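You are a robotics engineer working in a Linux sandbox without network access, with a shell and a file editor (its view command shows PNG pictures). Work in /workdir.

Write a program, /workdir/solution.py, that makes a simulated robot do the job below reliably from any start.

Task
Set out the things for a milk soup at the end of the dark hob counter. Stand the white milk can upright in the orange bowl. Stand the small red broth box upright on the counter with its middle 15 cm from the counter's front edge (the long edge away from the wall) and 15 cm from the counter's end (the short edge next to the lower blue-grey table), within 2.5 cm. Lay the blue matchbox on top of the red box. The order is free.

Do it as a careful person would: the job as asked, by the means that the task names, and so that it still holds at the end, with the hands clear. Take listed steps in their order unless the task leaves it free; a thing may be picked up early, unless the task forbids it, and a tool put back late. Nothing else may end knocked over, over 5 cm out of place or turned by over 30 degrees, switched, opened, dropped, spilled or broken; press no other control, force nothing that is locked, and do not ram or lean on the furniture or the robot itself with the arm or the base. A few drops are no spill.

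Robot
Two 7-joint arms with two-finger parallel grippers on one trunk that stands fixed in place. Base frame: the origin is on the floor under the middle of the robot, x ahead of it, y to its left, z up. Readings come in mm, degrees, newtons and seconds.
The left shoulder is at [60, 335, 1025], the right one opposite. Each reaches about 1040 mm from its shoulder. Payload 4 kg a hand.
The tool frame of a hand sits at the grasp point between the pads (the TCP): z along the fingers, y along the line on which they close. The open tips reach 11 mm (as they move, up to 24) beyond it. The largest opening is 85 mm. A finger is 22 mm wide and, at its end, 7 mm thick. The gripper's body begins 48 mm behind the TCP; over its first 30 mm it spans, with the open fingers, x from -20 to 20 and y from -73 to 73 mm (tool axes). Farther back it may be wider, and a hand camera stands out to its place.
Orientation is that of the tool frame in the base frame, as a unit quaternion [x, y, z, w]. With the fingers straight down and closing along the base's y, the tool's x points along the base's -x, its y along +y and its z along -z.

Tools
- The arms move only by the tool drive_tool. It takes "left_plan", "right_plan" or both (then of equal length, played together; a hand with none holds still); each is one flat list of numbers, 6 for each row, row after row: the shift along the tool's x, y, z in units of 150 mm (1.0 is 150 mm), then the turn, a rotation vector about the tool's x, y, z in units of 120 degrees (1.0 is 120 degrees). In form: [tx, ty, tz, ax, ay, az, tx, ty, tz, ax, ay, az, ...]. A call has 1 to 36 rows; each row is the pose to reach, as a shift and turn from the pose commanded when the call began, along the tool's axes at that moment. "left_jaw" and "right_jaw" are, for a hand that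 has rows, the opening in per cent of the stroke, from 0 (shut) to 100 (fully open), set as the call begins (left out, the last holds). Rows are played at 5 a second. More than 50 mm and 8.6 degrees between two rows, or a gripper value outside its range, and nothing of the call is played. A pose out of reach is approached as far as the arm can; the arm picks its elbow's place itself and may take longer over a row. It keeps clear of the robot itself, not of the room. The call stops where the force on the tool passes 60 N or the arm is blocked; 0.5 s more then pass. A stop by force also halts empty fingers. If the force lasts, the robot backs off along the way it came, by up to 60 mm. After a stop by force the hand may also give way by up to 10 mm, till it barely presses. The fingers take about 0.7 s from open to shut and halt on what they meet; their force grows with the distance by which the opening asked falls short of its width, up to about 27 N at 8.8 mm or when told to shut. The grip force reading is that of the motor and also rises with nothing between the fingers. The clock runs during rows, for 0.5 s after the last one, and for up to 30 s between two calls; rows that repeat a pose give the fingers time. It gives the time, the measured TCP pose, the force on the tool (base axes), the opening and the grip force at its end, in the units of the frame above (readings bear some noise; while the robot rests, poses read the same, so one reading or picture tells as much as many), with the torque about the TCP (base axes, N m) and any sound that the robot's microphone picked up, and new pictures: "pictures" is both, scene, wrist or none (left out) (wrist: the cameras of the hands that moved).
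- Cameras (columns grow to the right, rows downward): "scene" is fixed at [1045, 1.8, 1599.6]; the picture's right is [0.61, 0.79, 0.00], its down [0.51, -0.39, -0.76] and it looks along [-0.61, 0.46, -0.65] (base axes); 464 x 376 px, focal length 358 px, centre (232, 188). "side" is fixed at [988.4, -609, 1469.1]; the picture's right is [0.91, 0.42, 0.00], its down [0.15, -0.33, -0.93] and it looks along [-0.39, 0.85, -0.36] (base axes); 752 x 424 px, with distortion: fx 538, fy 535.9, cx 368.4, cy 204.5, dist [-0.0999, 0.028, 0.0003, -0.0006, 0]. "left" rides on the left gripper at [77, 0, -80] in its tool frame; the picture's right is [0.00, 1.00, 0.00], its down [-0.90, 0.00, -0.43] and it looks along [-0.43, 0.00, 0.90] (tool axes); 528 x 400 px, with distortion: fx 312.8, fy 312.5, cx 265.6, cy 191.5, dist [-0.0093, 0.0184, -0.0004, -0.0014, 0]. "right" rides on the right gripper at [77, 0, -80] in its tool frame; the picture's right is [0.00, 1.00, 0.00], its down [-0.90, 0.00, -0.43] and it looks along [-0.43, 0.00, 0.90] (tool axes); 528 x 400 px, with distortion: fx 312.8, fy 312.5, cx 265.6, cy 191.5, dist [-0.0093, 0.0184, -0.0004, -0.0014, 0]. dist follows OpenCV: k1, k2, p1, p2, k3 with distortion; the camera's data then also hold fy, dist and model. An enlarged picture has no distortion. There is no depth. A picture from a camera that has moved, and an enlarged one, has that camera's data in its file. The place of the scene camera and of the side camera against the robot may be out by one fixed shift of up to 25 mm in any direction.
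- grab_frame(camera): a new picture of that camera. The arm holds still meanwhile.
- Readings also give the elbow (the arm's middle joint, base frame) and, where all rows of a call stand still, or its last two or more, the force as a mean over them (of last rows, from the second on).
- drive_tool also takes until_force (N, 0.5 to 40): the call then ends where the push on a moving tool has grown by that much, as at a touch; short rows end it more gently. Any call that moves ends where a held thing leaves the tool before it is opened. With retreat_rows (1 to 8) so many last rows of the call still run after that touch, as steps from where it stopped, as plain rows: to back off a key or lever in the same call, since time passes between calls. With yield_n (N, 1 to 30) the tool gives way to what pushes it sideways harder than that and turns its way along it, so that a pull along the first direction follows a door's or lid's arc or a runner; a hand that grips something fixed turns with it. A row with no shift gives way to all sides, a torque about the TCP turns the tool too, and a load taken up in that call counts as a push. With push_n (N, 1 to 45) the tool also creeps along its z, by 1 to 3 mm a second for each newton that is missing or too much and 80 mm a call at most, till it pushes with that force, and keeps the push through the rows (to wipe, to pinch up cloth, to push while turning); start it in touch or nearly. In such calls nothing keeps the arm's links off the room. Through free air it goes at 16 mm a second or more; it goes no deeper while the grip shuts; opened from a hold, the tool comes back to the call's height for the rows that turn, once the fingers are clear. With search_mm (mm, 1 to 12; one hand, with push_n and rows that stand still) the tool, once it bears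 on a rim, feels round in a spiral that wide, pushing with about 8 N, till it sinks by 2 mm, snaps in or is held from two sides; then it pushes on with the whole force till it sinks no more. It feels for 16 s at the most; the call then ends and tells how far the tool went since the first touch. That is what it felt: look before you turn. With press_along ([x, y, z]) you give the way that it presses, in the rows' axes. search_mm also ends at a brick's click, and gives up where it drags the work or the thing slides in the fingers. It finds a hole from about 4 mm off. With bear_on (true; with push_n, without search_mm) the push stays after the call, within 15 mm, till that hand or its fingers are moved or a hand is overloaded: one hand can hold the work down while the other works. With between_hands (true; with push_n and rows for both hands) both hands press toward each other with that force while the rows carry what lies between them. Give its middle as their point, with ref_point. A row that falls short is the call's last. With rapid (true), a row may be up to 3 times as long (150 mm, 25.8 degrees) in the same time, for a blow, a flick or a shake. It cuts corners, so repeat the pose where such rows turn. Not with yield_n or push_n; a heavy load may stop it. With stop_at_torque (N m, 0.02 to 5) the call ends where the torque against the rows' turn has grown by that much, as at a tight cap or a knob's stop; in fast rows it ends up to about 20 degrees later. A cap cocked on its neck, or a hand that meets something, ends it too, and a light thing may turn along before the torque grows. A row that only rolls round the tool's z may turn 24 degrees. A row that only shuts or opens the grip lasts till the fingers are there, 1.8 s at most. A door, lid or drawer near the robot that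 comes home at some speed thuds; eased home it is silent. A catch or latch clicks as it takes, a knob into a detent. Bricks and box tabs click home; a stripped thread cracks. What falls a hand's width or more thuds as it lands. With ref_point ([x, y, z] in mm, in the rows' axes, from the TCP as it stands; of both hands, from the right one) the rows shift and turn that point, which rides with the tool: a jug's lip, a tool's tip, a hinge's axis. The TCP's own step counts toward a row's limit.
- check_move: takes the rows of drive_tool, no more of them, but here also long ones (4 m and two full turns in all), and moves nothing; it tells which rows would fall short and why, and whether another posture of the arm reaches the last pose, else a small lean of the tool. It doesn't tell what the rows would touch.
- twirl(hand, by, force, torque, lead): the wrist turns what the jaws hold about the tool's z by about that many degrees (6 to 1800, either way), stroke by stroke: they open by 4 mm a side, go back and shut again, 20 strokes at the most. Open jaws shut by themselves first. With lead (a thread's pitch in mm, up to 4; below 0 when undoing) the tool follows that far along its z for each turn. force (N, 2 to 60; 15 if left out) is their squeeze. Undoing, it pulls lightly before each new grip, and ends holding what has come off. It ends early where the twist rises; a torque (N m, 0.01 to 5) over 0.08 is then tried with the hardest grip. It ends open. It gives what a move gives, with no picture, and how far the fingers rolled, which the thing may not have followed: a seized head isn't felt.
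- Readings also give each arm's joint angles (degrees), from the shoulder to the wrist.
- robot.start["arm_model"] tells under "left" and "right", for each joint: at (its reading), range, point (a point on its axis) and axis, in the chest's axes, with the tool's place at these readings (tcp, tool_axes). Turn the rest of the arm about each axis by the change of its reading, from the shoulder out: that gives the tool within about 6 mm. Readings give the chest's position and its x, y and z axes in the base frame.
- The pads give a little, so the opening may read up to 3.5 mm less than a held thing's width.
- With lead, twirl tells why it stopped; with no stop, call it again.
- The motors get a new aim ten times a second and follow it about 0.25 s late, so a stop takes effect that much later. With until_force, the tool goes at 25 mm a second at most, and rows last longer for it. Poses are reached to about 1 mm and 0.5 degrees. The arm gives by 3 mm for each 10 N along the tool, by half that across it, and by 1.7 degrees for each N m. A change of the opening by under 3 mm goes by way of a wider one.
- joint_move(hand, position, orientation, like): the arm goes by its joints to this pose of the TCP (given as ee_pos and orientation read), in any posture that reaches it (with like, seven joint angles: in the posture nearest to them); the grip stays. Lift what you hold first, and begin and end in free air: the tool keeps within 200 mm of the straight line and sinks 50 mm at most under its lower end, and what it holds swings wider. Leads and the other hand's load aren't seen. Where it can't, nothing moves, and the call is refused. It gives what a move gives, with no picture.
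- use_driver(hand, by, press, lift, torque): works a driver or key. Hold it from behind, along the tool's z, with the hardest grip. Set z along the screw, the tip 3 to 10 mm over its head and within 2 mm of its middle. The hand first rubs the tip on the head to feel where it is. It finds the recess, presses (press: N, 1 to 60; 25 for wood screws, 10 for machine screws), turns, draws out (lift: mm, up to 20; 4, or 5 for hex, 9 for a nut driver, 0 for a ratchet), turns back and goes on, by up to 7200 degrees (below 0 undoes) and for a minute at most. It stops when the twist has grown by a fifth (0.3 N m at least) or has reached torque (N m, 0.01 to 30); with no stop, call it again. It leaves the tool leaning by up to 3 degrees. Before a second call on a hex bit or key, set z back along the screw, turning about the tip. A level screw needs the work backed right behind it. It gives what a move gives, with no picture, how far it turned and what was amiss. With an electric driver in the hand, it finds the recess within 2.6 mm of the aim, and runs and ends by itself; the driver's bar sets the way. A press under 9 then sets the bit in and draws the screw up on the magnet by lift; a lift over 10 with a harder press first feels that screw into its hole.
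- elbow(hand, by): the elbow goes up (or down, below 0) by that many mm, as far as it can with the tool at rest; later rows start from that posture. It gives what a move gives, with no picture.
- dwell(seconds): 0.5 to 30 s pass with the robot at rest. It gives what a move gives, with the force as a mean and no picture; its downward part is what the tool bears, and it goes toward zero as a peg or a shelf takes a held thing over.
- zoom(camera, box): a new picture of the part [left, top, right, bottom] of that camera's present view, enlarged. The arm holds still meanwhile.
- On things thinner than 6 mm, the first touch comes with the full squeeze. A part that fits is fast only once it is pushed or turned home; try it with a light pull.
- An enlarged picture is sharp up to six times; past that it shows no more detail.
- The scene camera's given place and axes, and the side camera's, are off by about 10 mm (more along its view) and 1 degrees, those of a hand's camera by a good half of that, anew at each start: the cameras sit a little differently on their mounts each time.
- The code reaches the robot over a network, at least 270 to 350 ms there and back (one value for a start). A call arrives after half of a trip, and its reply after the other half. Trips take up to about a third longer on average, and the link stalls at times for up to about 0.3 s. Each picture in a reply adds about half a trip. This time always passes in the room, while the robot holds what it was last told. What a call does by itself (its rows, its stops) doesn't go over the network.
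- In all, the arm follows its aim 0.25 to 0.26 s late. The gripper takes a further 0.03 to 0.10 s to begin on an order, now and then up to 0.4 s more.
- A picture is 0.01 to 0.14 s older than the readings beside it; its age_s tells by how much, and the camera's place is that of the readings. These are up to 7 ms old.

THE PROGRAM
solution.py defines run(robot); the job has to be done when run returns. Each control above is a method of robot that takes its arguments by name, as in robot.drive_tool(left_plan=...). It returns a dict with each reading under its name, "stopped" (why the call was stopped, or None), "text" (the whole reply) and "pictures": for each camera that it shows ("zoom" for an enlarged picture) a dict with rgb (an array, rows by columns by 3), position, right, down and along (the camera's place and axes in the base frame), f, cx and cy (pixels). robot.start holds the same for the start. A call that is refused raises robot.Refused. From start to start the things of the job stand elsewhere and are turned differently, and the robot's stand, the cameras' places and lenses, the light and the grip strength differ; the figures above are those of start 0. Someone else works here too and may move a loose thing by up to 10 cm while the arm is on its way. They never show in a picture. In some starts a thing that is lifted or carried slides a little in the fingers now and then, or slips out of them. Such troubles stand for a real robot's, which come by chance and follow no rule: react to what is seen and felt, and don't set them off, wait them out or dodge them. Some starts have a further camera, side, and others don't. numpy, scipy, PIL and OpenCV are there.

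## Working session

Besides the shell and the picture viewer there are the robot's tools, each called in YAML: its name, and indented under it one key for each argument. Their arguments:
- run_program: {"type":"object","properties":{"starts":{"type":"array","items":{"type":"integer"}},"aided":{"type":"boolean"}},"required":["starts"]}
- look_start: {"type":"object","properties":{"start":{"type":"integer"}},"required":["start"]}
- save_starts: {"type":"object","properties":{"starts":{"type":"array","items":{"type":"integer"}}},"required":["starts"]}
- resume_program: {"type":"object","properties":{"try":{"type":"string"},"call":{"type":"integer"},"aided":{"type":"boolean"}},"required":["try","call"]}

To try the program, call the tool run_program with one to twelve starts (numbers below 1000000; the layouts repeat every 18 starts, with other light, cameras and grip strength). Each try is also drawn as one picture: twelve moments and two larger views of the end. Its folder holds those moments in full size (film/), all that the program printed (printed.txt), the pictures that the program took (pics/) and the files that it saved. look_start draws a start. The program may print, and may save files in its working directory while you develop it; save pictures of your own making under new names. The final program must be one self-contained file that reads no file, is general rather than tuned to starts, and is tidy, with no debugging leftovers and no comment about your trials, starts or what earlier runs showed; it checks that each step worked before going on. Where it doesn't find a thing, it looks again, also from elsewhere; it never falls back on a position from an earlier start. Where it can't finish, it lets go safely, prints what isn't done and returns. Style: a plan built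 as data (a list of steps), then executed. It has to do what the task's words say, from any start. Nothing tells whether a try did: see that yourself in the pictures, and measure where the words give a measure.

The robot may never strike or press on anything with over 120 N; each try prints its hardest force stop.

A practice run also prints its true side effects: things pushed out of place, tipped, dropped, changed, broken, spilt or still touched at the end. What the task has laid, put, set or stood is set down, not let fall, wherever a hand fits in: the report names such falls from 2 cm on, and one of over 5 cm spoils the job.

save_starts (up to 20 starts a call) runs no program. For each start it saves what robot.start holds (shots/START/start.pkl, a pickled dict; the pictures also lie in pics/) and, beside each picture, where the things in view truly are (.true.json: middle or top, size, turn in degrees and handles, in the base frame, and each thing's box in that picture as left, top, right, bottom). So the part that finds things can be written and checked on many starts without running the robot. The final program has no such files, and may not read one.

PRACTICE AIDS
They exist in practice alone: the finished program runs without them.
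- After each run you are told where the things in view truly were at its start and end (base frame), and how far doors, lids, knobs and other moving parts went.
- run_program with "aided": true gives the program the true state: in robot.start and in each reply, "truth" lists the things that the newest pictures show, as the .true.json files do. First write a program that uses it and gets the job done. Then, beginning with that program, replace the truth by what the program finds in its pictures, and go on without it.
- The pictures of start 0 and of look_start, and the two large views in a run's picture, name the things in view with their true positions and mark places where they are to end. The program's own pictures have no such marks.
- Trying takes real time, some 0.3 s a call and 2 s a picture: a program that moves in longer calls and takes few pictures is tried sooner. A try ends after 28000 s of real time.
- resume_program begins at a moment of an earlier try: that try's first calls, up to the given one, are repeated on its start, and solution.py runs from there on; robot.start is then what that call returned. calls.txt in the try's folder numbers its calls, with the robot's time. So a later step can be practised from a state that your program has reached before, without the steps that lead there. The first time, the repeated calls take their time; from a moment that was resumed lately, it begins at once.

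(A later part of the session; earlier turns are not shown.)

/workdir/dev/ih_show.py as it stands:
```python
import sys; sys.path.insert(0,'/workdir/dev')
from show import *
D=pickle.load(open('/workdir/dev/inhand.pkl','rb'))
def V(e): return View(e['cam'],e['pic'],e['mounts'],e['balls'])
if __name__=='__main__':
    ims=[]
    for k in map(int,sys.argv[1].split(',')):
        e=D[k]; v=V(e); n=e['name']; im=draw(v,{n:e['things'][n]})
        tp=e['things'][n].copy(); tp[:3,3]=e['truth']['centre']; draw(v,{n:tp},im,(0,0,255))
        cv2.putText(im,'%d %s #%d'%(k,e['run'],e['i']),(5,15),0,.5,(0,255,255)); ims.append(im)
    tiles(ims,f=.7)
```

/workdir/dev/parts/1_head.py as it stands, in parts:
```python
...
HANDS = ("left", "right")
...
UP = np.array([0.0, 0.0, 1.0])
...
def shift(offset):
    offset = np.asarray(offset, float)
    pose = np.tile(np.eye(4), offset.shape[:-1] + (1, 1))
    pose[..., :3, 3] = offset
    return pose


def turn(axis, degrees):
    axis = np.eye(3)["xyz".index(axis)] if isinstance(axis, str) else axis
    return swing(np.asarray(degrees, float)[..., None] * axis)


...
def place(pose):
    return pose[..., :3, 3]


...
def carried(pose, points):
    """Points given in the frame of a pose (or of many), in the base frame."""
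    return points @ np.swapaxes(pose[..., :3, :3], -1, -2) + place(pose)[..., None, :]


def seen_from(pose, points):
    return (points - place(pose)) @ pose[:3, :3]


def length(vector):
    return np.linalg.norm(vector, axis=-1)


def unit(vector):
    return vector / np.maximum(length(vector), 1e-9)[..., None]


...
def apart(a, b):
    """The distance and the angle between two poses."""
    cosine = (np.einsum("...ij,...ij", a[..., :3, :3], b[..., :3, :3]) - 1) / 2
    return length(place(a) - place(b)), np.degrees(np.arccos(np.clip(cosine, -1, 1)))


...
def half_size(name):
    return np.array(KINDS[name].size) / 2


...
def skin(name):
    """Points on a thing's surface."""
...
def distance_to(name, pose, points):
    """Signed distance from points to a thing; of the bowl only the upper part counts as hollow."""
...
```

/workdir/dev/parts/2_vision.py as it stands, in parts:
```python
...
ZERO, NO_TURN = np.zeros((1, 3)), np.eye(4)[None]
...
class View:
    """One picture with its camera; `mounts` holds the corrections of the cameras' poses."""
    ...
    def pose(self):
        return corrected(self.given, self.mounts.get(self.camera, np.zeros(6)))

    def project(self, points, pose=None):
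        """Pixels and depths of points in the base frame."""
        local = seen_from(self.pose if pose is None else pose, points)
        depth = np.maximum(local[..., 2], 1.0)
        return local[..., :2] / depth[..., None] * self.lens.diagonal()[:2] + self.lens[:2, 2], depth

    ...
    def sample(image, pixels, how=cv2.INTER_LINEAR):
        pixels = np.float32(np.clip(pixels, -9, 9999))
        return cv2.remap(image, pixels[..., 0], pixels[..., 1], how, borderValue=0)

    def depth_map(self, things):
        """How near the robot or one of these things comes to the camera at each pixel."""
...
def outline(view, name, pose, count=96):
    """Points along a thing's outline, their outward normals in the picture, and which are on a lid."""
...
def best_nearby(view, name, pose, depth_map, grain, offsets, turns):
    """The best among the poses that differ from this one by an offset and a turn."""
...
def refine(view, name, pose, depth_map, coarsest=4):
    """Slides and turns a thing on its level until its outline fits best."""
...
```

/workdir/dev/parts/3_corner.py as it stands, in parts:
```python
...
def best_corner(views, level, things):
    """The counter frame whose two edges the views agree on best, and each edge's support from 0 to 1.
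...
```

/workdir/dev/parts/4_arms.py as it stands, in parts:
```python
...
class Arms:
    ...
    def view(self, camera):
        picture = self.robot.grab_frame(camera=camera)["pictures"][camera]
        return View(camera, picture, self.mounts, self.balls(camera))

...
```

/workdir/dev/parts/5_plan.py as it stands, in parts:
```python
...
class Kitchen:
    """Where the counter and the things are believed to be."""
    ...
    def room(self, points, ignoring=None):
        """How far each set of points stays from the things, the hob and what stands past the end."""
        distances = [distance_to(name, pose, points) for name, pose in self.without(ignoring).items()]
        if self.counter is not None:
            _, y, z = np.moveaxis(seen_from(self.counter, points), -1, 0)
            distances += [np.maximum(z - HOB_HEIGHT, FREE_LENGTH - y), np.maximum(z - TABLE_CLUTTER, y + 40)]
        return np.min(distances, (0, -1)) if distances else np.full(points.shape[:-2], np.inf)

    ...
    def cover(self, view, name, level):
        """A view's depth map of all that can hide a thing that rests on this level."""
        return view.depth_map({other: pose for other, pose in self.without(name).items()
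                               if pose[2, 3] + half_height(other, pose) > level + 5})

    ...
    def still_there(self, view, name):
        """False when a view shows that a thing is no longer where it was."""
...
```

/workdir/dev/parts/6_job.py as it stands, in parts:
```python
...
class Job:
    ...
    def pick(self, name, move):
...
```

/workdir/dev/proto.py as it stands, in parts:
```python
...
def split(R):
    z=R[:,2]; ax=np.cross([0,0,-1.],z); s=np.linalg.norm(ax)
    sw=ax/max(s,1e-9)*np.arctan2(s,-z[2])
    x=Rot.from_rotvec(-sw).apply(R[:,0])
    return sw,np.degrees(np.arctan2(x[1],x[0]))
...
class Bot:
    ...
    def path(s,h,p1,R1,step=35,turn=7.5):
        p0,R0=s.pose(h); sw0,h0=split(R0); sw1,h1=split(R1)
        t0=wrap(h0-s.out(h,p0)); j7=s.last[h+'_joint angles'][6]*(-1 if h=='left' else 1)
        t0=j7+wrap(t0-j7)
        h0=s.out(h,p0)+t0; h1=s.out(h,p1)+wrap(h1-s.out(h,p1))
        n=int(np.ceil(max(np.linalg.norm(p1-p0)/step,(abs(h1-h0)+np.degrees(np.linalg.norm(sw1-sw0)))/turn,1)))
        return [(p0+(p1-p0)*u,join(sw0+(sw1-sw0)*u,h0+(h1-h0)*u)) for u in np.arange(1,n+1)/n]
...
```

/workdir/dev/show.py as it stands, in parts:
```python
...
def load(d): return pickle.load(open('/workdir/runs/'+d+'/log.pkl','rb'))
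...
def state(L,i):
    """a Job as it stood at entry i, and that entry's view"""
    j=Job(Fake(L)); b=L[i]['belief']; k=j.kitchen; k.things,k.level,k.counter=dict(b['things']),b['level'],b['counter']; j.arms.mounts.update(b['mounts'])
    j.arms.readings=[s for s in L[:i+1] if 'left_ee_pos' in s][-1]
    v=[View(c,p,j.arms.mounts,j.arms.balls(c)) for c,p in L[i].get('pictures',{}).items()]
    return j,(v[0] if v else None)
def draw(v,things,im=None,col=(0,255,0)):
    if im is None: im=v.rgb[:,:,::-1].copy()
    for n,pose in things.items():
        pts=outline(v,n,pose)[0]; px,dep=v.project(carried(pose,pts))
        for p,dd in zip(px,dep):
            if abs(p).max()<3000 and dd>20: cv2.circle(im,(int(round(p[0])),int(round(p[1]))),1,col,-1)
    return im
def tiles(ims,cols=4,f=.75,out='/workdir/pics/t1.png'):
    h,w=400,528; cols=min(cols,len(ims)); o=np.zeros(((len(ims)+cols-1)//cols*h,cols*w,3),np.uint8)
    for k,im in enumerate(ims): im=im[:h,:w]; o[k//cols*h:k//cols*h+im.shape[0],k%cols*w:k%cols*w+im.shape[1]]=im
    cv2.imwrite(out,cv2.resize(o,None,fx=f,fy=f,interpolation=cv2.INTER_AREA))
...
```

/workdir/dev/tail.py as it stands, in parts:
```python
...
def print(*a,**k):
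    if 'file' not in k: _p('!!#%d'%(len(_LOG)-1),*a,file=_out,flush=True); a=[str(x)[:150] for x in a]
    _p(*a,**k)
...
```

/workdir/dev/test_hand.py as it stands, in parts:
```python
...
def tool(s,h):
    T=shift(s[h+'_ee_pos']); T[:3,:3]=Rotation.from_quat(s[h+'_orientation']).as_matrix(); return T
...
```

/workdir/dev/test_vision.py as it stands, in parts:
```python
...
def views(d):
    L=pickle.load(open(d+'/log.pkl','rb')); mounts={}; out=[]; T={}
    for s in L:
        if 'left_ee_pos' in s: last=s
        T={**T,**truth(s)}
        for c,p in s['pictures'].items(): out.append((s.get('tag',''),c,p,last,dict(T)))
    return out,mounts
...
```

View /workdir/pics/t1.png

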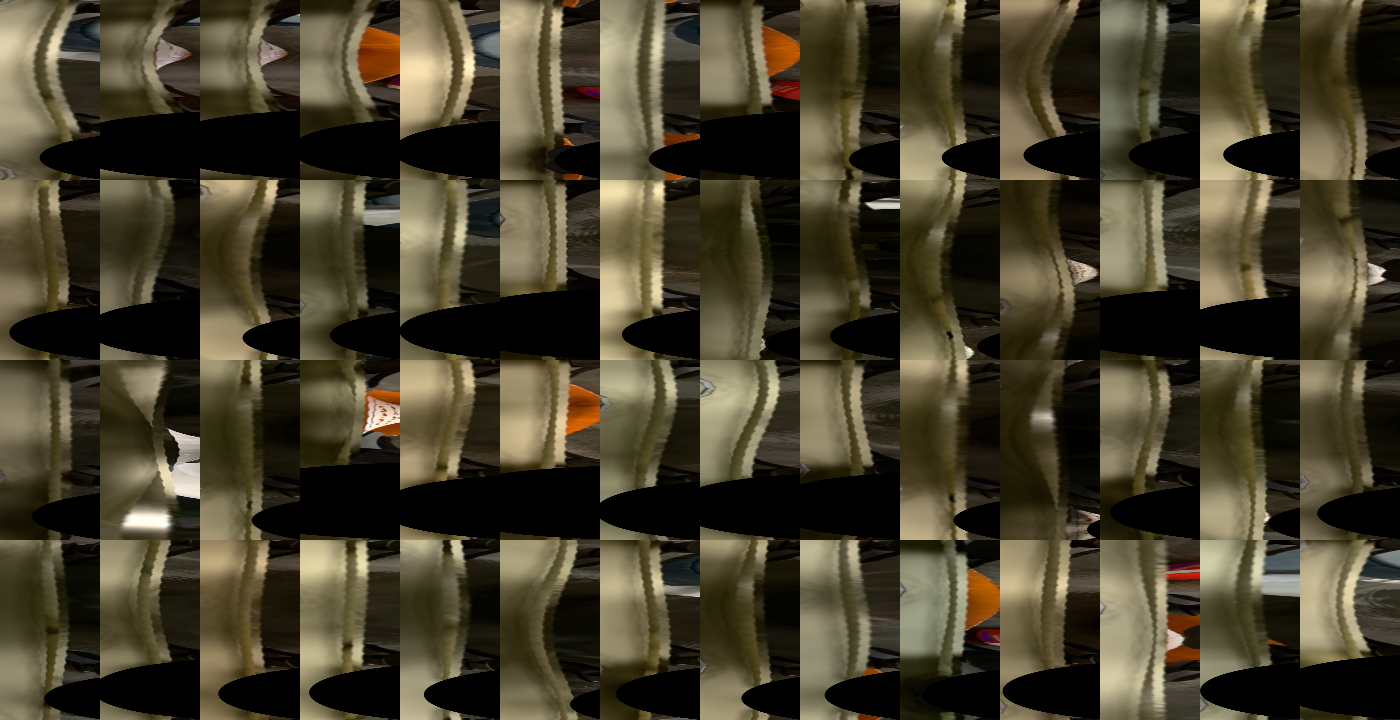

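```bash
cd /workdir; cat > dev/ih_fit.py <<'E'
from ih_show import *
import time
def contrast_at(view,name,pixels,normals,on_lid,blur):
    cue = view.cue(name, 0.7 * blur)
    step = view.sample(cue, pixels - normals * 1.5 * blur) - view.sample(cue, pixels + normals * 1.5 * blur)
    paler = np.tanh(step[..., 0] / 0.6)
    if name == "can":
        return np.where(on_lid, np.tanh(length(step[..., 1:]) / 0.7), paler)
    return step[..., 1] if name == "bowl" else np.maximum(step[..., 1], 0.6 * paler - 0.1)
def held_fit(view,name,pose,tool,P=dict(pen=.002,hid=.3,tilt=.002)):
    dm=view.depth_map({}); across=tool[:3,1]; ahead=np.cross(UP,across)
    pivot=shift(place(tool))
    def poses_of(x): return shift(np.outer(x[:,0],-UP)+np.outer(x[:,1],ahead)+np.outer(x[:,2],across))@pivot@turn(across,x[:,3])@np.linalg.inv(pivot)@pose
    def score(x,blur,around):
        points,normals,lid=outline(view,name,around); ps=poses_of(x)
        px,depth=view.project(carried(ps,points))
        c=contrast_at(view,name,px,normals,lid,blur); vis=view.sample(dm,px,cv2.INTER_NEAREST)>depth+2
        return np.where(vis,c,P['hid']).mean(1)-P['pen']*(np.abs(x[:,1])+np.abs(x[:,2]))-P['tilt']*np.abs(x[:,3])-P.get('dp',0)*np.abs(x[:,0])
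    x=np.array(list(itertools.product(np.arange(-6,55,3.),np.arange(-9,10,3.),[0],[-14,-7,0,7,14])))
    s=score(x,P.get('b0',5.6),pose); best=[]
    steps=np.array(list(itertools.product((-1,0,1),repeat=4)))*(1.5,1,.5,2.5)
    for x0 in x[np.argsort(-s)[:P.get('n',5)]]:
        for blur,f in ((4,1),(4,1),(2.8,1),(2.8,.5),(2,.5),(2,.5)):
            s=score(x0+steps*f,blur,poses_of(x0[None])[0]); x0=(x0+steps*f)[s.argmax()]
        best.append((s.max(),tuple(x0)))
    s,x0=max(best); return poses_of(np.array([x0]))[0],s,np.array(x0)
def evaluate(fit,show=True,**k):
    R={}
    for i,e in enumerate(D):
        if not e['held']: continue
        v=V(e); n=e['name']; pose=e['things'][n]; t=time.process_time()
        p,s,x=fit(v,n,pose,e['tool'],**k); err=place(p)-e['truth']['centre']; true=np.array(e['truth']['centre'])-place(pose)
        R.setdefault(n,[]).append(np.r_[err,s,time.process_time()-t])
        if show and (abs(err[2])>5 or length(err[:2])>5 or length(true)>8): print(i,e['run'],e['i'],n,'true',true.round(0),e['truth']['tilt'],'x',x,'err',err.round(0),'s %.2f'%s)
    for n,r in R.items():
        r=np.array(r); print(n,len(r),'z mean %.1f sd %.1f max %.1f'%(r[:,2].mean(),r[:,2].std(),abs(r[:,2]).max()),'xy p95 %.1f max %.1f'%(np.percentile(length(r[:,:2]),95),length(r[:,:2]).max()),'score min %.2f'%r[:,3].min(),'t %.2f'%r[:,4].mean())
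if __name__=='__main__': evaluate(held_fit)
E
cd dev; python ih_fit.py
```

```text
1 007_start8 62 can true [ 1. -0. -4.] 0 x [  3.75  -0.5   -0.75 -14.5 ] err [-7.  3.  1.] s 0.67
3 007_start8 87 can true [ 1.  1. -4.] 0 x [41.25  0.5   0.   -2.5 ] err [ -1.  -1. -37.] s 0.54
5 007_start8 105 can true [-1. -0. -4.] 0 x [37.5  -2.5   0.25 -2.5 ] err [ -1.  -2. -33.] s 0.54
7 007_start8 122 can true [ 1.  2. -4.] 0 x [42.    0.   -0.25 -2.5 ] err [ -2.  -2. -38.] s 0.54
9 007_start8 140 can true [ 1. -0. -3.] 0 x [36.75  0.    0.75 -1.25] err [ -1.  -1. -34.] s 0.53
48 007_start8 482 broth true [  0.  -0. -10.] 1 x [ 6.75 -1.    0.    0.  ] err [-1.  1.  3.] s 0.53
58 008_start13 72 can true [-0. -1.  0.] 0 x [ -0.75  -2.5    0.   -12.75] err [-7.  1.  0.] s 0.76
66 008_start2 64 can true [2. 1. 1.] 0 x [-0.75  0.   -0.25 -7.5 ] err [-5. -2.  0.] s 0.81
76 008_start8 87 can true [-2. -0.  0.] 0 x [14.25  9.5   1.5  -3.25] err [ 10.  -1. -14.] s 0.59
84 009_start1 84 can true [ -4.  -2. -36.] 3 x [60.75  2.5  -1.25 -3.75] err [  5.   4. -25.] s 0.61
85 009_start1 86 can true [ -5.  -2. -36.] 2 x [ 54.   0.   0. -10.] err [  2.   0. -18.] s 0.59
108 009_start6 68 can true [2. 2. 0.] 0 x [-0.75  0.    1.25 -5.  ] err [-4. -4.  1.] s 0.73
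109 009_start6 71 can true [ 2.  2. -1.] 0 x [ 0.    1.5   1.5  -8.75] err [-2. -5.  1.] s 0.70
126 009_start9 64 can true [ 0. -0. -2.] 0 x [ 1.5  -2.   -0.25 -6.25] err [-5.  1.  1.] s 0.65
177 010_start16 65 can true [-0. -0.  2.] 1 x [ -0.75   0.5    0.5  -15.25] err [-3.  5. -1.] s 0.66
185 010_start17 67 can true [ 0. -0.  0.] 1 x [  9.     9.5    0.75 -14.  ] err [ 5.  2. -9.] s 0.60
215 011_start1008 98 can true [ 1.  0. -1.] 0 x [  6.75   2.     0.5  -13.25] err [-3. -3. -6.] s 0.64
216 011_start1008 101 can true [ 1. -0. -2.] 0 x [ -0.75  -1.     0.   -12.75] err [-7.  2.  3.] s 0.70
223 011_start2003 64 broth true [ 0. -1. -0.] 0 x [ 6.    1.    0.25 -1.25] err [ 0.  1. -6.] s 0.53
248 011_start3005 105 broth true [ 1. -1. -0.] 90 x [ 6.   -3.    0.    1.25] err [ 0. -1. -6.] s 0.51
257 011_start4007 91 can true [1. 0. 0.] 0 x [ -2.25  -2.     0.   -20.25] err [-10.  -0.   3.] s 0.64
262 011_start4007 132 match true [-0. -0. -1.] 90 x [ 3.   -6.5  -0.75  0.  ] err [-6. -3. -2.] s 0.45
263 011_start4007 135 match true [ 0.  0. -0.] 180 x [ 6.75  2.5  -0.5   3.25] err [ 2. -2. -6.] s 0.57
273 011_start5009 134 match true [-1. -1.  0.] 0 x [ 5.25 -3.   -0.5  -2.  ] err [-3. -1. -6.] s 0.53
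275 011_start6006 78 can true [-0. -0. -1.] 0 x [  0.     2.5    0.   -20.25] err [-7.  7.  3.] s 0.71
276 011_start6006 81 can true [ 0.  0. -1.] 0 x [  0.75   3.     0.25 -17.75] err [-7.  3.  2.] s 0.69
302 012_start13001 89 can true [ 4.  1. -2.] 1 x [41.25  1.5  -1.25 -4.5 ] err [ -3.   0. -39.] s 0.58
304 012_start13001 108 can true [-0. -0. -1.] 0 x [30.   -1.   -0.25 -3.25] err [ -0.  -2. -29.] s 0.60
309 012_start13001 149 match true [-1. -1. -0.] 1 x [ 7.5  -4.    0.25 -2.5 ] err [-2. -3. -7.] s 0.56
311 012_start14002 62 can true [-0.  0.  1.] 0 x [  5.25  -0.5    1.   -12.  ] err [-4.  2. -6.] s 0.63
313 012_start14002 129 broth true [-1. -1.  0.] 0 x [ 12.75 -10.    -0.25 -21.5 ] err [  4.  19. -11.] s 0.41
315 012_start14002 150 match true [ 1. -1.  0.] 0 x [  6.75 -10.5    1.25  11.25] err [-7.  4. -3.] s 0.49
318 012_start15006 65 can true [-1. -0. -2.] 0 x [  1.5    0.     1.75 -17.75] err [-6. -1.  1.] s 0.65
332 012_start16004 96 can true [ 1. -1. -0.] 0 x [  3.     2.5    0.5  -17.75] err [-5.  1. -2.] s 0.63
341 012_start17007 77 can true [ -0.   1. -23.] 0 x [31.5  4.5  1.   2. ] err [ 5. -3. -8.] s 0.53
343 012_start17007 97 can true [-1. -1. -0.] 0 x [ 0.    2.5  -0.25  8.25] err [6. 2. 1.] s 0.63
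344 012_start17007 100 can true [-1. -1. -4.] 0 x [ 11.25   7.5   -0.25 -13.25] err [ 4.  2. -7.] s 0.63
358 013_start11008 59 match true [-0. -1. -2.] 0 x [12.    0.   -0.5   1.25] err [  0.   1. -10.] s 0.52
373 013_start11008 179 match true [ 1.  1. -0.] 1 x [59.25 11.5   2.25 12.75] err [ 11.   8. -56.] s 0.41
375 013_start12010 62 can true [-1.  1.  0.] 0 x [  0.75  -1.     0.75 -21.5 ] err [-10.  -1.   0.] s 0.70
399 013_start17007 80 can true [ 1.  2. -6.] 0 x [  3.75  -1.5   -1.5  -13.25] err [-6. -7.  2.] s 0.70
412 013_start17007 193 match true [-0. -1. -5.] 2 x [54.75  8.5   0.    1.75] err [ -4.  -7. -50.] s 0.34
426 013_start18004 66 can true [-0. -0.  0.] 0 x [ -0.75  -1.5    0.25 -13.25] err [-6.  3.  1.] s 0.62
427 013_start18004 69 can true [0. 0. 0.] 1 x [ -1.5  -2.   -0.5 -19. ] err [-10.   0.   2.] s 0.63
436 013_start18011 67 can true [ 1.  0. -1.] 0 x [ 0.  -0.5  0.  -9.5] err [-6. -0.  1.] s 0.70
441 013_start18011 102 broth true [ 1.  1. -0.] 0 x [ 5.25 -1.5   2.25  1.75] err [-1. -4. -5.] s 0.46
447 013_start18011 152 match true [ 1.  1. -0.] 90 x [  2.25 -12.5    0.75   0.  ] err [-12.  -8.  -2.] s 0.52
483 015_start19012 80 can true [ 2. -2. -1.] 0 x [  3.75  -1.5    0.   -10.25] err [-5.  7. -3.] s 0.64
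497 015_start21003 65 can true [ 2. -1. -0.] 0 x [ -0.75   2.    -0.25 -17.  ] err [-8.  3.  1.] s 0.69
498 015_start21003 68 can true [ 3. -1. -0.] 0 x [ -2.25   1.    -0.5  -15.75] err [-9.  3.  3.] s 0.72
506 015_start21011 66 can true [  1.  -1. -11.] 4 x [ 9.75 -0.5  -0.75 -7.  ] err [-4.  3.  1.] s 0.57
536 015_start23005 66 can true [-1.  1. -1.] 0 x [ -0.75  -3.5   -0.5  -10.  ] err [-3.  6.  2.] s 0.66
555 021_start694124 84 can true [  5.   1. -41.] 10 x [ 42.75   4.5    0.5  -10.25] err [-4. -1. -2.] s 0.58
556 021_start694124 86 can true [  0.   0. -42.] 16 x [52.5   0.5  -0.25 -1.25] err [ -1.   0. -11.] s 0.62
557 021_start694124 89 can true [  6.  10. -40.] 2 x [38.25 10.5  -0.5   0.  ] err [-1. -0.  2.] s 0.76
558 021_start694124 91 can true [  5.   8. -40.] 5 x [36.   8.5 -0.5 -6.5] err [-2. -2.  4.] s 0.78
564 021_start694124 140 broth true [  2.   0. -21.] 0 x [20.25  0.5  -0.5  -0.75] err [-1.  0.  1.] s 0.52
569 021_start779953 95 can true [ 2.  0. -1.] 0 x [0.   4.   0.25 9.5 ] err [ 5. -1.  1.] s 0.62
570 021_start779953 98 can true [ 1.  1. -1.] 1 x [14.25  9.5  -1.5  -7.  ] err [  5.   3. -13.] s 0.58
can 125 z mean -2.6 sd 8.4 max 39.4 xy p95 8.6 max 10.5 score min 0.52 t 0.08
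broth 81 z mean -1.0 sd 2.5 max 11.5 xy p95 3.4 max 19.0 score min 0.35 t 0.06
match 135 z mean -3.2 sd 6.3 max 55.6 xy p95 4.5 max 14.3 score min 0.34 t 0.06
```

```bash
cd /workdir/dev; cat > ih_show2.py <<'E'
from ih_fit import *
ims=[]
for k in map(int,sys.argv[1].split(',')):
    e=D[k]; v=V(e); n=e['name']; im=draw(v,{n:e['things'][n]})
    p,s,x=held_fit(v,n,e['things'][n],e['tool']); draw(v,{n:p},im,(0,0,255))
    cv2.putText(im,'%d %s #%d'%(k,e['run'],e['i']),(5,15),0,.5,(0,255,255)); ims.append(im)
tiles(ims,f=.7)
E
python ih_show2.py 3,76,84,302,373,412,570,313,257,341,556,358
```

```text
(no output)
```

View /workdir/pics/t1.png

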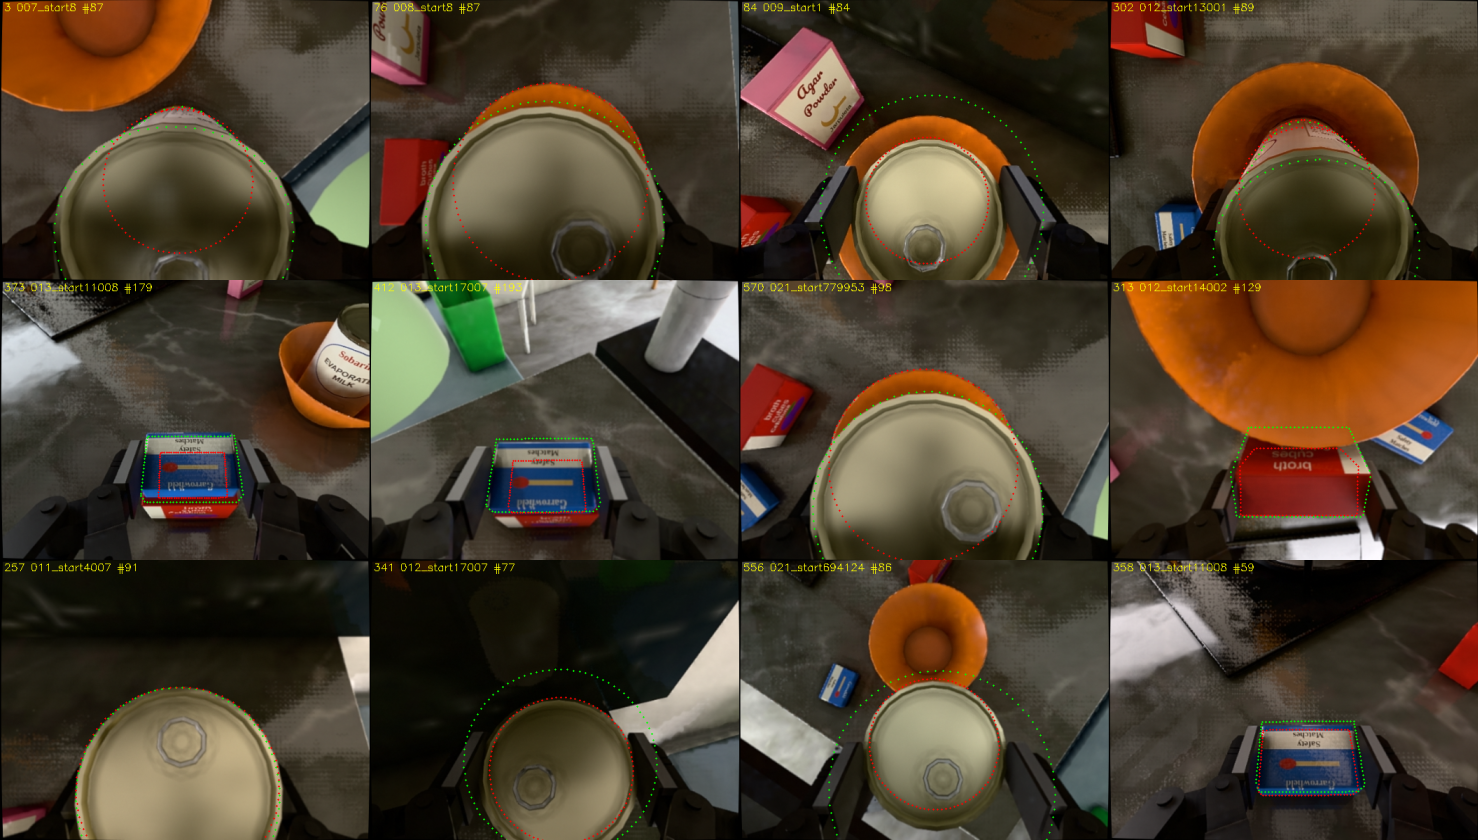

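```bash
cd /workdir/dev; cat > ih_tex.py <<'E'
from ih_show import *
import time
def edges(view,blur):
    top=cv2.GaussianBlur(view.logs,(0,0),blur)
    dx, dy = (cv2.Sobel(top, -1, *order, scale=blur / 8) for order in ((1, 0), (0, 1)))
    products = np.dstack([(dx * dx - dy * dy).mean(2), 2 * (dx * dy).mean(2), (dx * dx + dy * dy).mean(2)])
    products = cv2.GaussianBlur(products, (0, 0), blur/2)
    return products[...,:2]/(products[...,2:]+EPS**2)*view.inside[...,None]
EPS=0.05
@lru_cache
def dense(name):
    half=half_size(name); pts=np.array(np.meshgrid(*[np.arange(-h,h+.1,1.) for h in half])).reshape(3,-1).T
    d=distance_to(name,np.eye(4),pts); return pts[np.abs(d+.3)<.6]
def track(ref,pose0,view,pose,name,tool,P={}):
    pts=dense(name); eye=seen_from(pose0,place(ref.pose)); 
    pts=pts[distance_to(name,np.eye(4),pts+unit(eye-pts)*4)>0.2]
    px,depth=ref.project(carried(pose0,pts)[None]); ok=(ref.sample(ref.depth_map({}),px,cv2.INTER_NEAREST)>depth-P.get('tol',4))[0]
    pts,px=pts[ok],px[:,ok]
    strength=length(ref.sample(edges(ref,1.4),px)[0])
    keep=np.argsort(-strength)[:int(len(pts)*.3)]; keep=np.sort(keep)[::max(1,len(keep)//300)]; pts,px=pts[keep],px[:,keep]
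    across=tool[:3,1]; ahead=np.cross(UP,across); pivot=shift(place(tool))
    def poses_of(x): return shift(np.outer(x[:,0],-UP)+np.outer(x[:,1],ahead)+np.outer(x[:,2],across))@pivot@turn(across,x[:,3])@np.linalg.inv(pivot)@pose
    E={b:(ref.sample(edges(ref,b),px)[0],edges(view,b)) for b in (4,2.5,1.4)}
    def score(x,b):
        q,_=view.project(carried(poses_of(x),pts)); 
        return (view.sample(E[b][1],q)*E[b][0]).sum(2).mean(1)/(E[b][0]**2).sum(1).mean()-P.get('pen',.002)*(np.abs(x[:,1])+np.abs(x[:,2])+np.abs(x[:,3]))
    x=np.array(list(itertools.product(np.arange(-6,55,3.),np.arange(-9,10,1.5),P.get('lat',[0]),[-14,-7,0,7,14])))
    s=score(x,4); best=[]
    steps=np.array(list(itertools.product((-1,0,1),repeat=4)))*(1.5,.7,.5,2.5)
    for x0 in x[np.argsort(-s)[:P.get('n',8)]]:
        for blur,f in ((2.5,1),(2.5,1),(2.5,1),(1.4,.5),(1.4,.5)):
            s=score(x0+steps*f,blur); x0=(x0+steps*f)[s.argmax()]
        best.append((s.max(),tuple(x0)))
    s,x0=max(best); return poses_of(np.array([x0]))[0],s,np.array(x0)
def evaluate(mode,show=True,**k):
    R={}
    for i,e in enumerate(D):
        if not e['held'] or e['ref'] is None or D[e['ref']]['run']!=e['run'] or D[e['ref']]['name']!=e['name']: continue
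        r=e['ref']+(mode=='held')
        if r==i or D[r]['cam']!=e['cam']: continue
        r=D[r]
        if length(np.array(r['truth']['centre'])-place(r['things'][r['name']]))>8: continue
        v=V(e); n=e['name']; pose=e['things'][n]; t=time.process_time()
        if apart(np.linalg.inv(r['tool'])@r['things'][n],np.linalg.inv(e['tool'])@pose)[0]>4: continue
        p,s,x=track(V(r),r['things'][n],v,pose,n,e['tool'],**k)
        true=np.array(e['truth']['centre'])-place(pose); true0=np.array(r['truth']['centre'])-place(r['things'][n])
        err=place(p)-e['truth']['centre']; err[2]+=true0[2]
        R.setdefault(n,[]).append(np.r_[err,s,time.process_time()-t])
        if show and (abs(err[2])>4 or length(err[:2])>5 or length(true)>8): print(i,e['run'],e['i'],n,'true',true.round(0),e['truth']['tilt'],'x',x.round(1),'err',err.round(0),'s %.2f'%s)
    for n,r in R.items():
        r=np.array(r); print(n,len(r),'z mean %.1f sd %.1f max %.1f'%(r[:,2].mean(),r[:,2].std(),abs(r[:,2]).max()),'xy p95 %.1f max %.1f'%(np.percentile(length(r[:,:2]),95),length(r[:,:2]).max()),'score min %.2f'%r[:,3].min(),'t %.2f'%r[:,4].mean())
if __name__=='__main__':
    evaluate('held'); print(); evaluate('open',P=dict(lat=[-2,0,2]))
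E
python ih_tex.py
```

```text
84 009_start1 84 can true [ -4.  -2. -36.] 3 x [34.5 -5.2  0.   1.2] err [0. 0. 2.] s 0.93
85 009_start1 86 can true [ -5.  -2. -36.] 2 x [36.  -4.5 -0.5  0. ] err [1. 1. 0.] s 0.91
368 013_start11008 142 match true [ 0. -0. -3.] 179 x [-1.5  0.2 -1.5 -3.8] err [-2.  1.  4.] s 1.02
412 013_start17007 193 match true [-0. -1. -5.] 2 x [-3.   0.  -0.5 -0.8] err [1. 1. 9.] s 0.87
506 015_start21011 66 can true [  1.  -1. -11.] 4 x [ 9.8 -0.7 -0.5 -2.5] err [-3.  2.  1.] s 0.92
555 021_start694124 84 can true [  5.   1. -41.] 10 x [37.5  4.9  0.2 -9. ] err [-3. -1. -0.] s 0.83
556 021_start694124 86 can true [  0.   0. -42.] 16 x [40.5  1.5 -0.2  1.2] err [ 1.  1. -3.] s 0.83
557 021_start694124 89 can true [  6.  10. -40.] 2 x [ 36.    9.9  -0.5 -17.8] err [-5. -7.  1.] s 0.81
558 021_start694124 91 can true [  5.   8. -40.] 5 x [36.8 11.8  0.  -0.8] err [ 1.  2. -1.] s 0.83
564 021_start694124 140 broth true [  2.   0. -21.] 0 x [20.2  0.7 -0.5 -0.8] err [-1.  0.  3.] s 0.97
can 54 z mean 0.3 sd 0.8 max 2.7 xy p95 3.1 max 8.3 score min 0.80 t 0.27
match 63 z mean 0.0 sd 1.7 max 8.8 xy p95 3.3 max 3.5 score min 0.87 t 0.28
broth 1 z mean 3.0 sd 0.0 max 3.0 xy p95 1.1 max 1.1 score min 0.97 t 0.44

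48 007_start8 482 broth true [  0.  -0. -10.] 1 x [ 5.2 -0.8  0.2  0. ] err [-1.  0.  1.] s 0.94
84 009_start1 84 can true [ -4.  -2. -36.] 3 x [38.2 -4.  -0.5  0. ] err [ 1.  1. -2.] s 0.94
85 009_start1 86 can true [ -5.  -2. -36.] 2 x [37.5 -4.  -0.2  0. ] err [ 1.  1. -2.] s 0.94
210 011_start1001 154 match true [ 0. -1. -2.] 0 x [60.  -8.1  0.   7.5] err [ -0.   7. -56.] s 0.55
211 011_start1001 157 match true [-0. -1. -3.] 4 x [ 6.   2.8  0.5 -9.5] err [-0.  2. -5.] s 0.78
248 011_start3005 105 broth true [ 1. -1. -0.] 90 x [ 5.2 -1.6 -0.8  1.2] err [-1. -0. -5.] s 0.88
304 012_start13001 108 can true [-0. -0. -1.] 0 x [60.  -0.5 -0.8 -5.8] err [ -1.  -2. -59.] s 0.86
313 012_start14002 129 broth true [-1. -1.  0.] 0 x [27.   7.5 -1.5 -9.5] err [  1.  -3. -27.] s 0.52
330 012_start16004 79 can true [ 1. -1.  1.] 0 x [-2.2  3.4  1.5  9. ] err [ 6. -3.  2.] s 0.93
341 012_start17007 77 can true [ -0.   1. -23.] 0 x [24.   0.5 -0.5  0. ] err [ 1. -0. -1.] s 0.86
488 015_start19012 122 match true [1. 1. 0.] 0 x [ 3.8  0.8 -1.2 -2. ] err [-2. -1. -4.] s 0.95
506 015_start21011 66 can true [  1.  -1. -11.] 4 x [11.2  0.4 -0.2  0. ] err [-1.  1. -0.] s 0.89
555 021_start694124 84 can true [  5.   1. -41.] 10 x [ 48.    5.8   0.5 -12. ] err [-3. -1. -6.] s 0.92
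556 021_start694124 86 can true [  0.   0. -42.] 16 x [51.   0.2  0.  -1.2] err [-1. -0. -9.] s 0.94
557 021_start694124 89 can true [  6.  10. -40.] 2 x [40.5 11.1 -0.8 -3.2] err [-2. -1. -0.] s 0.93
558 021_start694124 91 can true [  5.   8. -40.] 5 x [39.8 10.7 -0.8 -4.5] err [-1.  1.  0.] s 0.94
564 021_start694124 140 broth true [  2.   0. -21.] 0 x [21.8  1.  -0.5 -3.2] err [-1.  0. -0.] s 1.01
can 125 z mean -0.3 sd 5.5 max 59.4 xy p95 3.0 max 6.5 score min 0.74 t 0.32
broth 80 z mean -0.9 sd 3.2 max 26.8 xy p95 1.8 max 3.3 score min 0.52 t 0.33
match 135 z mean -1.6 sd 4.8 max 56.4 xy p95 2.9 max 7.0 score min 0.55 t 0.30
```

```bash
cd /workdir/dev; cat test_corner2.py; cat > c_show.py <<'E'
from show import *
d=sys.argv[1]; L=load(d); I=[i for i,r in enumerate(L) if 'find_corner' in r.get('stack',[]) and r.get('pictures')][:6]
ims=[];views=[]
for i in I:
    j,v=state(L,i); views.append(v)
k=j.kitchen; things={n:p for n,p in k.things.items() if n!='can'}
for g in (views[:3],views[3:]):
    if not g: continue
    c,s=best_corner(g,k.level,things); print(place(c),s,[place(v.pose).round() for v in g])
    for v in g:
        im=v.rgb[:,:,::-1].copy()
        for e in ((460,0,0),(0,460,0)):
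            px,_=v.project(carried(c,np.linspace((0,0,0),e,60)))
            for p in px: cv2.circle(im,(int(p[0]),int(p[1])),1,(0,255,255),-1)
        ims.append(im)
tiles(ims,3,.9)
E
python c_show.py 021_start779953
```

```text
import sys; sys.path.insert(0,'/workdir/dev')
from show import *
np.set_printoptions(precision=1,suppress=True,linewidth=200)
for d in sorted(glob.glob('runs/'+sys.argv[1]+'_*')):
    L=load(d[5:])
    top=[t for t in L[0]['truth'] if 'end top' in t['name']][0]
    C=shift(top['top'])@turn('z',top['yaw']+180)@shift((-290,-230,0))
    I=[i for i,r in enumerate(L) if i and r.get('pictures') and 'find_corner' in r['stack']]
    K=[i for i,r in enumerate(L) if i and r.get('pictures') and 'calibrate' in r['stack'] and r['call'][1].get('camera') in HANDS]
    j,_=state(L,I[0]); k=j.kitchen
    def V(idx):
        out=[]
        for i in idx:
            _,v=state(L,i); v.mounts=j.arms.mounts; out.append(v)
        return out
    def E(idx):
        c,s=best_corner(V(idx),k.level,k.things); e=np.linalg.inv(C)@c
        return '%6.1f %6.1f (%.2f %.2f)'%(*(place(e@shift((150,150,0)))[:2]-150),*s)
    print(d[5:].ljust(12),'calib',E(K),'| last3',E(I[-3:]),'| all',E(K+I),flush=True)
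[ 332.5        -313.5         901.73872587] [np.float32(0.7560563), np.float32(0.4179005)] [array([ 516., -140., 1280.]), array([ 352., -158., 1281.]), array([ 446.,  -46., 1284.])]
[ 332.5        -250.5         901.73872587] [np.float32(0.8919034), np.float32(0.3251437)] [array([ 473.,  -53., 1279.]), array([ 343., -110., 1278.]), array([ 442.,    2., 1283.])]
```

View /workdir/pics/t1.png

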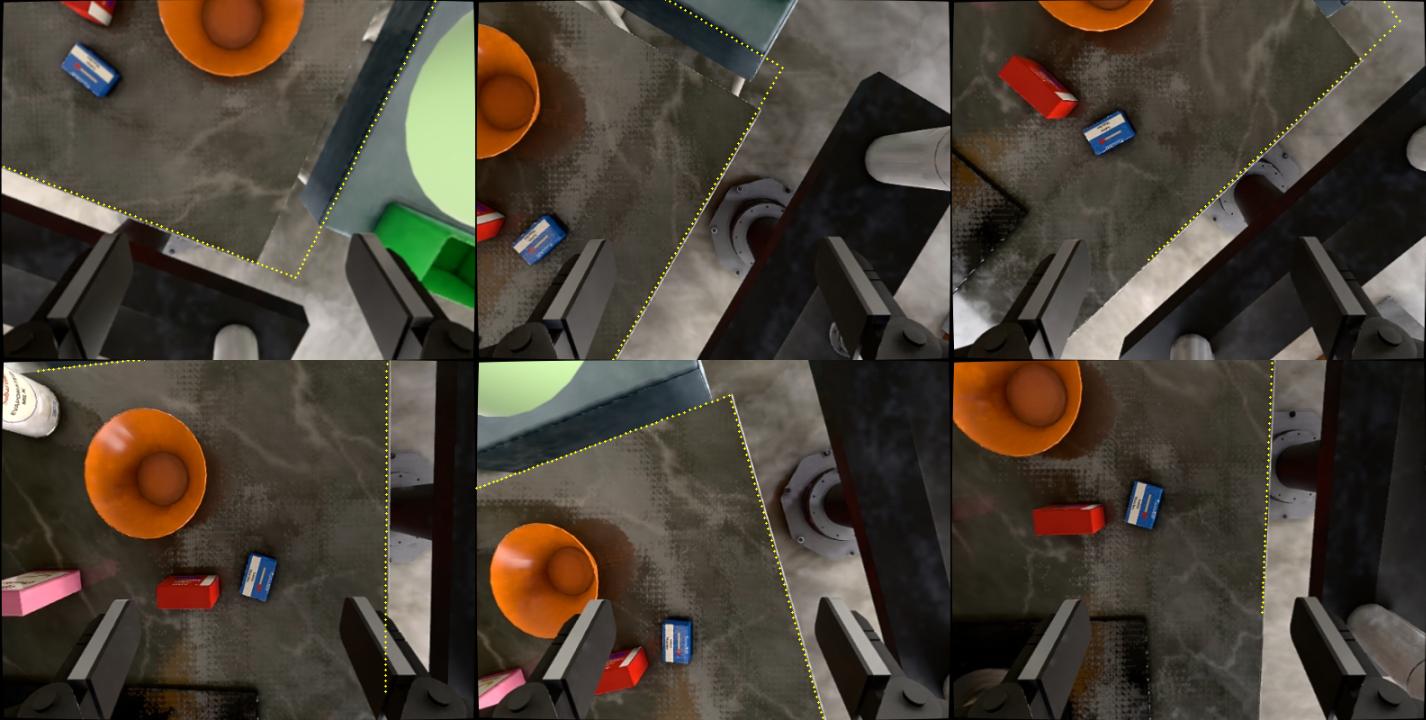

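```bash
cd /workdir/dev; cat > collect_pick.py <<'E'
import sys; sys.path.insert(0,'/workdir/dev')
from show import *
N={'evaporated milk can':'can','melamine bowl':'bowl','broth cube box':'broth','safety match box':'match','agar powder box':'agar'}
out=[]
for f in sorted(glob.glob('/workdir/runs/*/log.pkl')):
    d=f.split('/')[-2]
    if int(d[:3])<9: continue
    L=load(d)
    if 'belief' not in L[-1] or 'truth' not in L[0]: continue
    for i,r in enumerate(L):
        if 'left_ee_pos' in r: rd=r
        c=r['call']
        if c[0]!='grab_frame' or c[1]['camera'] not in HANDS or 'belief' not in r or not r['belief']['mounts']: continue
        h=c[1]['camera']; T={N[t['name']]:t for t in r.get('truth') or [] if t['name'] in N}; B=r['belief']['things']
        if rd[h+'_finger_force']>3 and rd[h+'_finger_gap']<80: continue
        tool=np.array(rd[h+'_ee_pos'])
        if 'pick' in r['stack']: kind='pick'; n=min(('can','broth','match'),key=lambda n:length(place(B[n])-tool))
        elif 'locate' in r['stack']: kind='locate'; n='can'
        else: continue
        if n not in T or n not in B: continue
        j,v=state(L,i)
        out.append(dict(run=d,i=i,kind=kind,name=n,pic=r['pictures'][h],cam=h,mounts=dict(j.arms.mounts),balls=v.robot_balls,things=B,tool=j.arms.pose(h),truth=T[n],level=r['belief']['level'],counter=r['belief']['counter']))
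out=[e for k,e in enumerate(out) if e['kind']=='pick' and (e['name']=='can' or k%3==0) or e['kind']=='locate' and k%4==0]
pickle.dump(out,open('/workdir/dev/pick.pkl','wb')); print(len(out))
E
python collect_pick.py
cat > test_still.py <<'E'
from show import *
D=pickle.load(open('/workdir/dev/pick.pkl','rb')); rs=np.random.RandomState(0)
R={}
for k,e in enumerate(D):
    if e['kind']!='pick' or len(sys.argv)>1 and e['name'] not in sys.argv[1]: continue
    v=View(e['cam'],e['pic'],e['mounts'],e['balls']); n=e['name']; K=Kitchen(); K.level,K.counter=e['level'],e['counter']
    err=length((np.array(e['truth']['centre'])-place(e['things'][n]))); low='low' if length(place(e['tool'])-place(e['things'][n]))<45 else 'high'
    K.things=dict(e['things'])
    def probe():
        known=K.things[n]; a=best_nearby(v,n,known,K.cover(v,n,K.level),2,ZERO,NO_TURN); b=refine(v,n,known,K.cover(v,n,K.level))
        return K.still_there(v,n),a.match,a.seen,b.match,length(place(b.pose)-place(known))
    r=probe(); R.setdefault((n,low,'there' if err<8 else 'gone'),[]).append(r)
    if r[0]!=(err<8): print(k,e['run'],e['i'],n,low,'err %.0f'%err,np.round(r,2))
    if err<8 and low=='high':
        for _ in range(2):
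            d=rs.uniform(20,100); K.things[n]=shift(turn('z',rs.uniform(0,360))[:3,0]*d)@e['things'][n]
            if K.room(carried(K.things[n],skin(n)),n)<0: continue
            r=probe()
            if r[2]>.3: R.setdefault((n,low,'shifted'),[]).append(r)
for key,r in sorted(R.items()):
    r=np.array(r,float); q=lambda c:np.percentile(r[:,c],[0,5,50,95,100]).round(2)
    print(key,len(r),'accepted',int(r[:,0].sum()),'at known',q(1),'refined',q(3),'moved by',q(4))
E
time python test_still.py
```

```text
443
75 010_start15 60 can high err 74 [1.   0.44 1.   0.4  3.69]
245 012_start17007 58 can high err 95 [1.   0.37 1.   0.41 8.39]
295 013_start17007 58 can high err 93 [ 1.    0.38  1.    0.42 10.68]
421 021_start694124 59 can high err 96 [1.   0.28 1.   0.36 5.83]
422 021_start694124 61 can low err 96 [1.   0.47 0.56 0.52 9.75]
('broth', 'high', 'gone') 1 accepted 0 at known [0.02 0.02 0.02 0.02 0.02] refined [0.08 0.08 0.08 0.08 0.08] moved by [21.2 21.2 21.2 21.2 21.2]
('broth', 'high', 'shifted') 35 accepted 0 at known [-0.    0.    0.03  0.13  0.15] refined [0.   0.   0.11 0.75 0.92] moved by [ 2.37  7.28 22.53 32.7  39.78]
('broth', 'high', 'there') 22 accepted 22 at known [0.7  0.72 0.91 0.94 0.94] refined [0.69 0.72 0.91 0.94 0.94] moved by [0.25 0.26 1.03 1.58 2.14]
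('broth', 'low', 'gone') 1 accepted 0 at known [0.13 0.13 0.13 0.13 0.13] refined [0.14 0.14 0.14 0.14 0.14] moved by [10.85 10.85 10.85 10.85 10.85]
('broth', 'low', 'there') 24 accepted 24 at known [0.52 0.6  0.79 0.87 0.89] refined [0.6  0.61 0.79 0.88 0.89] moved by [0.25 0.38 1.64 3.19 3.76]
('can', 'high', 'gone') 11 accepted 4 at known [0.14 0.18 0.3  0.43 0.44] refined [0.16 0.19 0.31 0.41 0.42] moved by [ 3.54  3.61 10.09 17.78 18.92]
('can', 'high', 'shifted') 105 accepted 1 at known [-0.12  0.07  0.19  0.35  0.57] refined [0.02 0.15 0.24 0.96 0.98] moved by [ 1.    5.22 18.98 30.02 32.08]
('can', 'high', 'there') 60 accepted 60 at known [0.7  0.8  0.94 0.97 0.99] refined [0.68 0.83 0.94 0.98 0.99] moved by [0.   0.25 1.06 2.31 4.51]
('can', 'low', 'gone') 4 accepted 1 at known [0.47 0.49 0.61 0.63 0.63] refined [0.47 0.48 0.52 0.52 0.52] moved by [ 9.01  9.12 11.92 14.47 14.53]
('can', 'low', 'there') 60 accepted 60 at known [0.71 0.82 0.93 0.97 0.97] refined [0.61 0.77 0.93 0.98 0.98] moved by [0.   0.49 1.93 5.53 7.79]
('match', 'high', 'shifted') 38 accepted 0 at known [-0.    0.    0.03  0.17  0.27] refined [0.   0.   0.07 0.57 0.8 ] moved by [ 6.01 12.05 22.8  32.7  38.7 ]
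('match', 'high', 'there') 20 accepted 20 at known [0.62 0.63 0.7  0.84 0.84] refined [0.63 0.66 0.78 0.83 0.89] moved by [0.25 0.35 0.93 2.32 2.55]
('match', 'low', 'gone') 1 accepted 0 at known [0.06 0.06 0.06 0.06 0.06] refined [0.13 0.13 0.13 0.13 0.13] moved by [14.08 14.08 14.08 14.08 14.08]
('match', 'low', 'there') 24 accepted 24 at known [0.45 0.46 0.67 0.81 0.84] refined [0.5  0.51 0.75 0.84 0.86] moved by [0.25 0.41 1.3  4.8  5.59]
real	1m56.409s
user	1m56.298s
sys	0m0.823s
```

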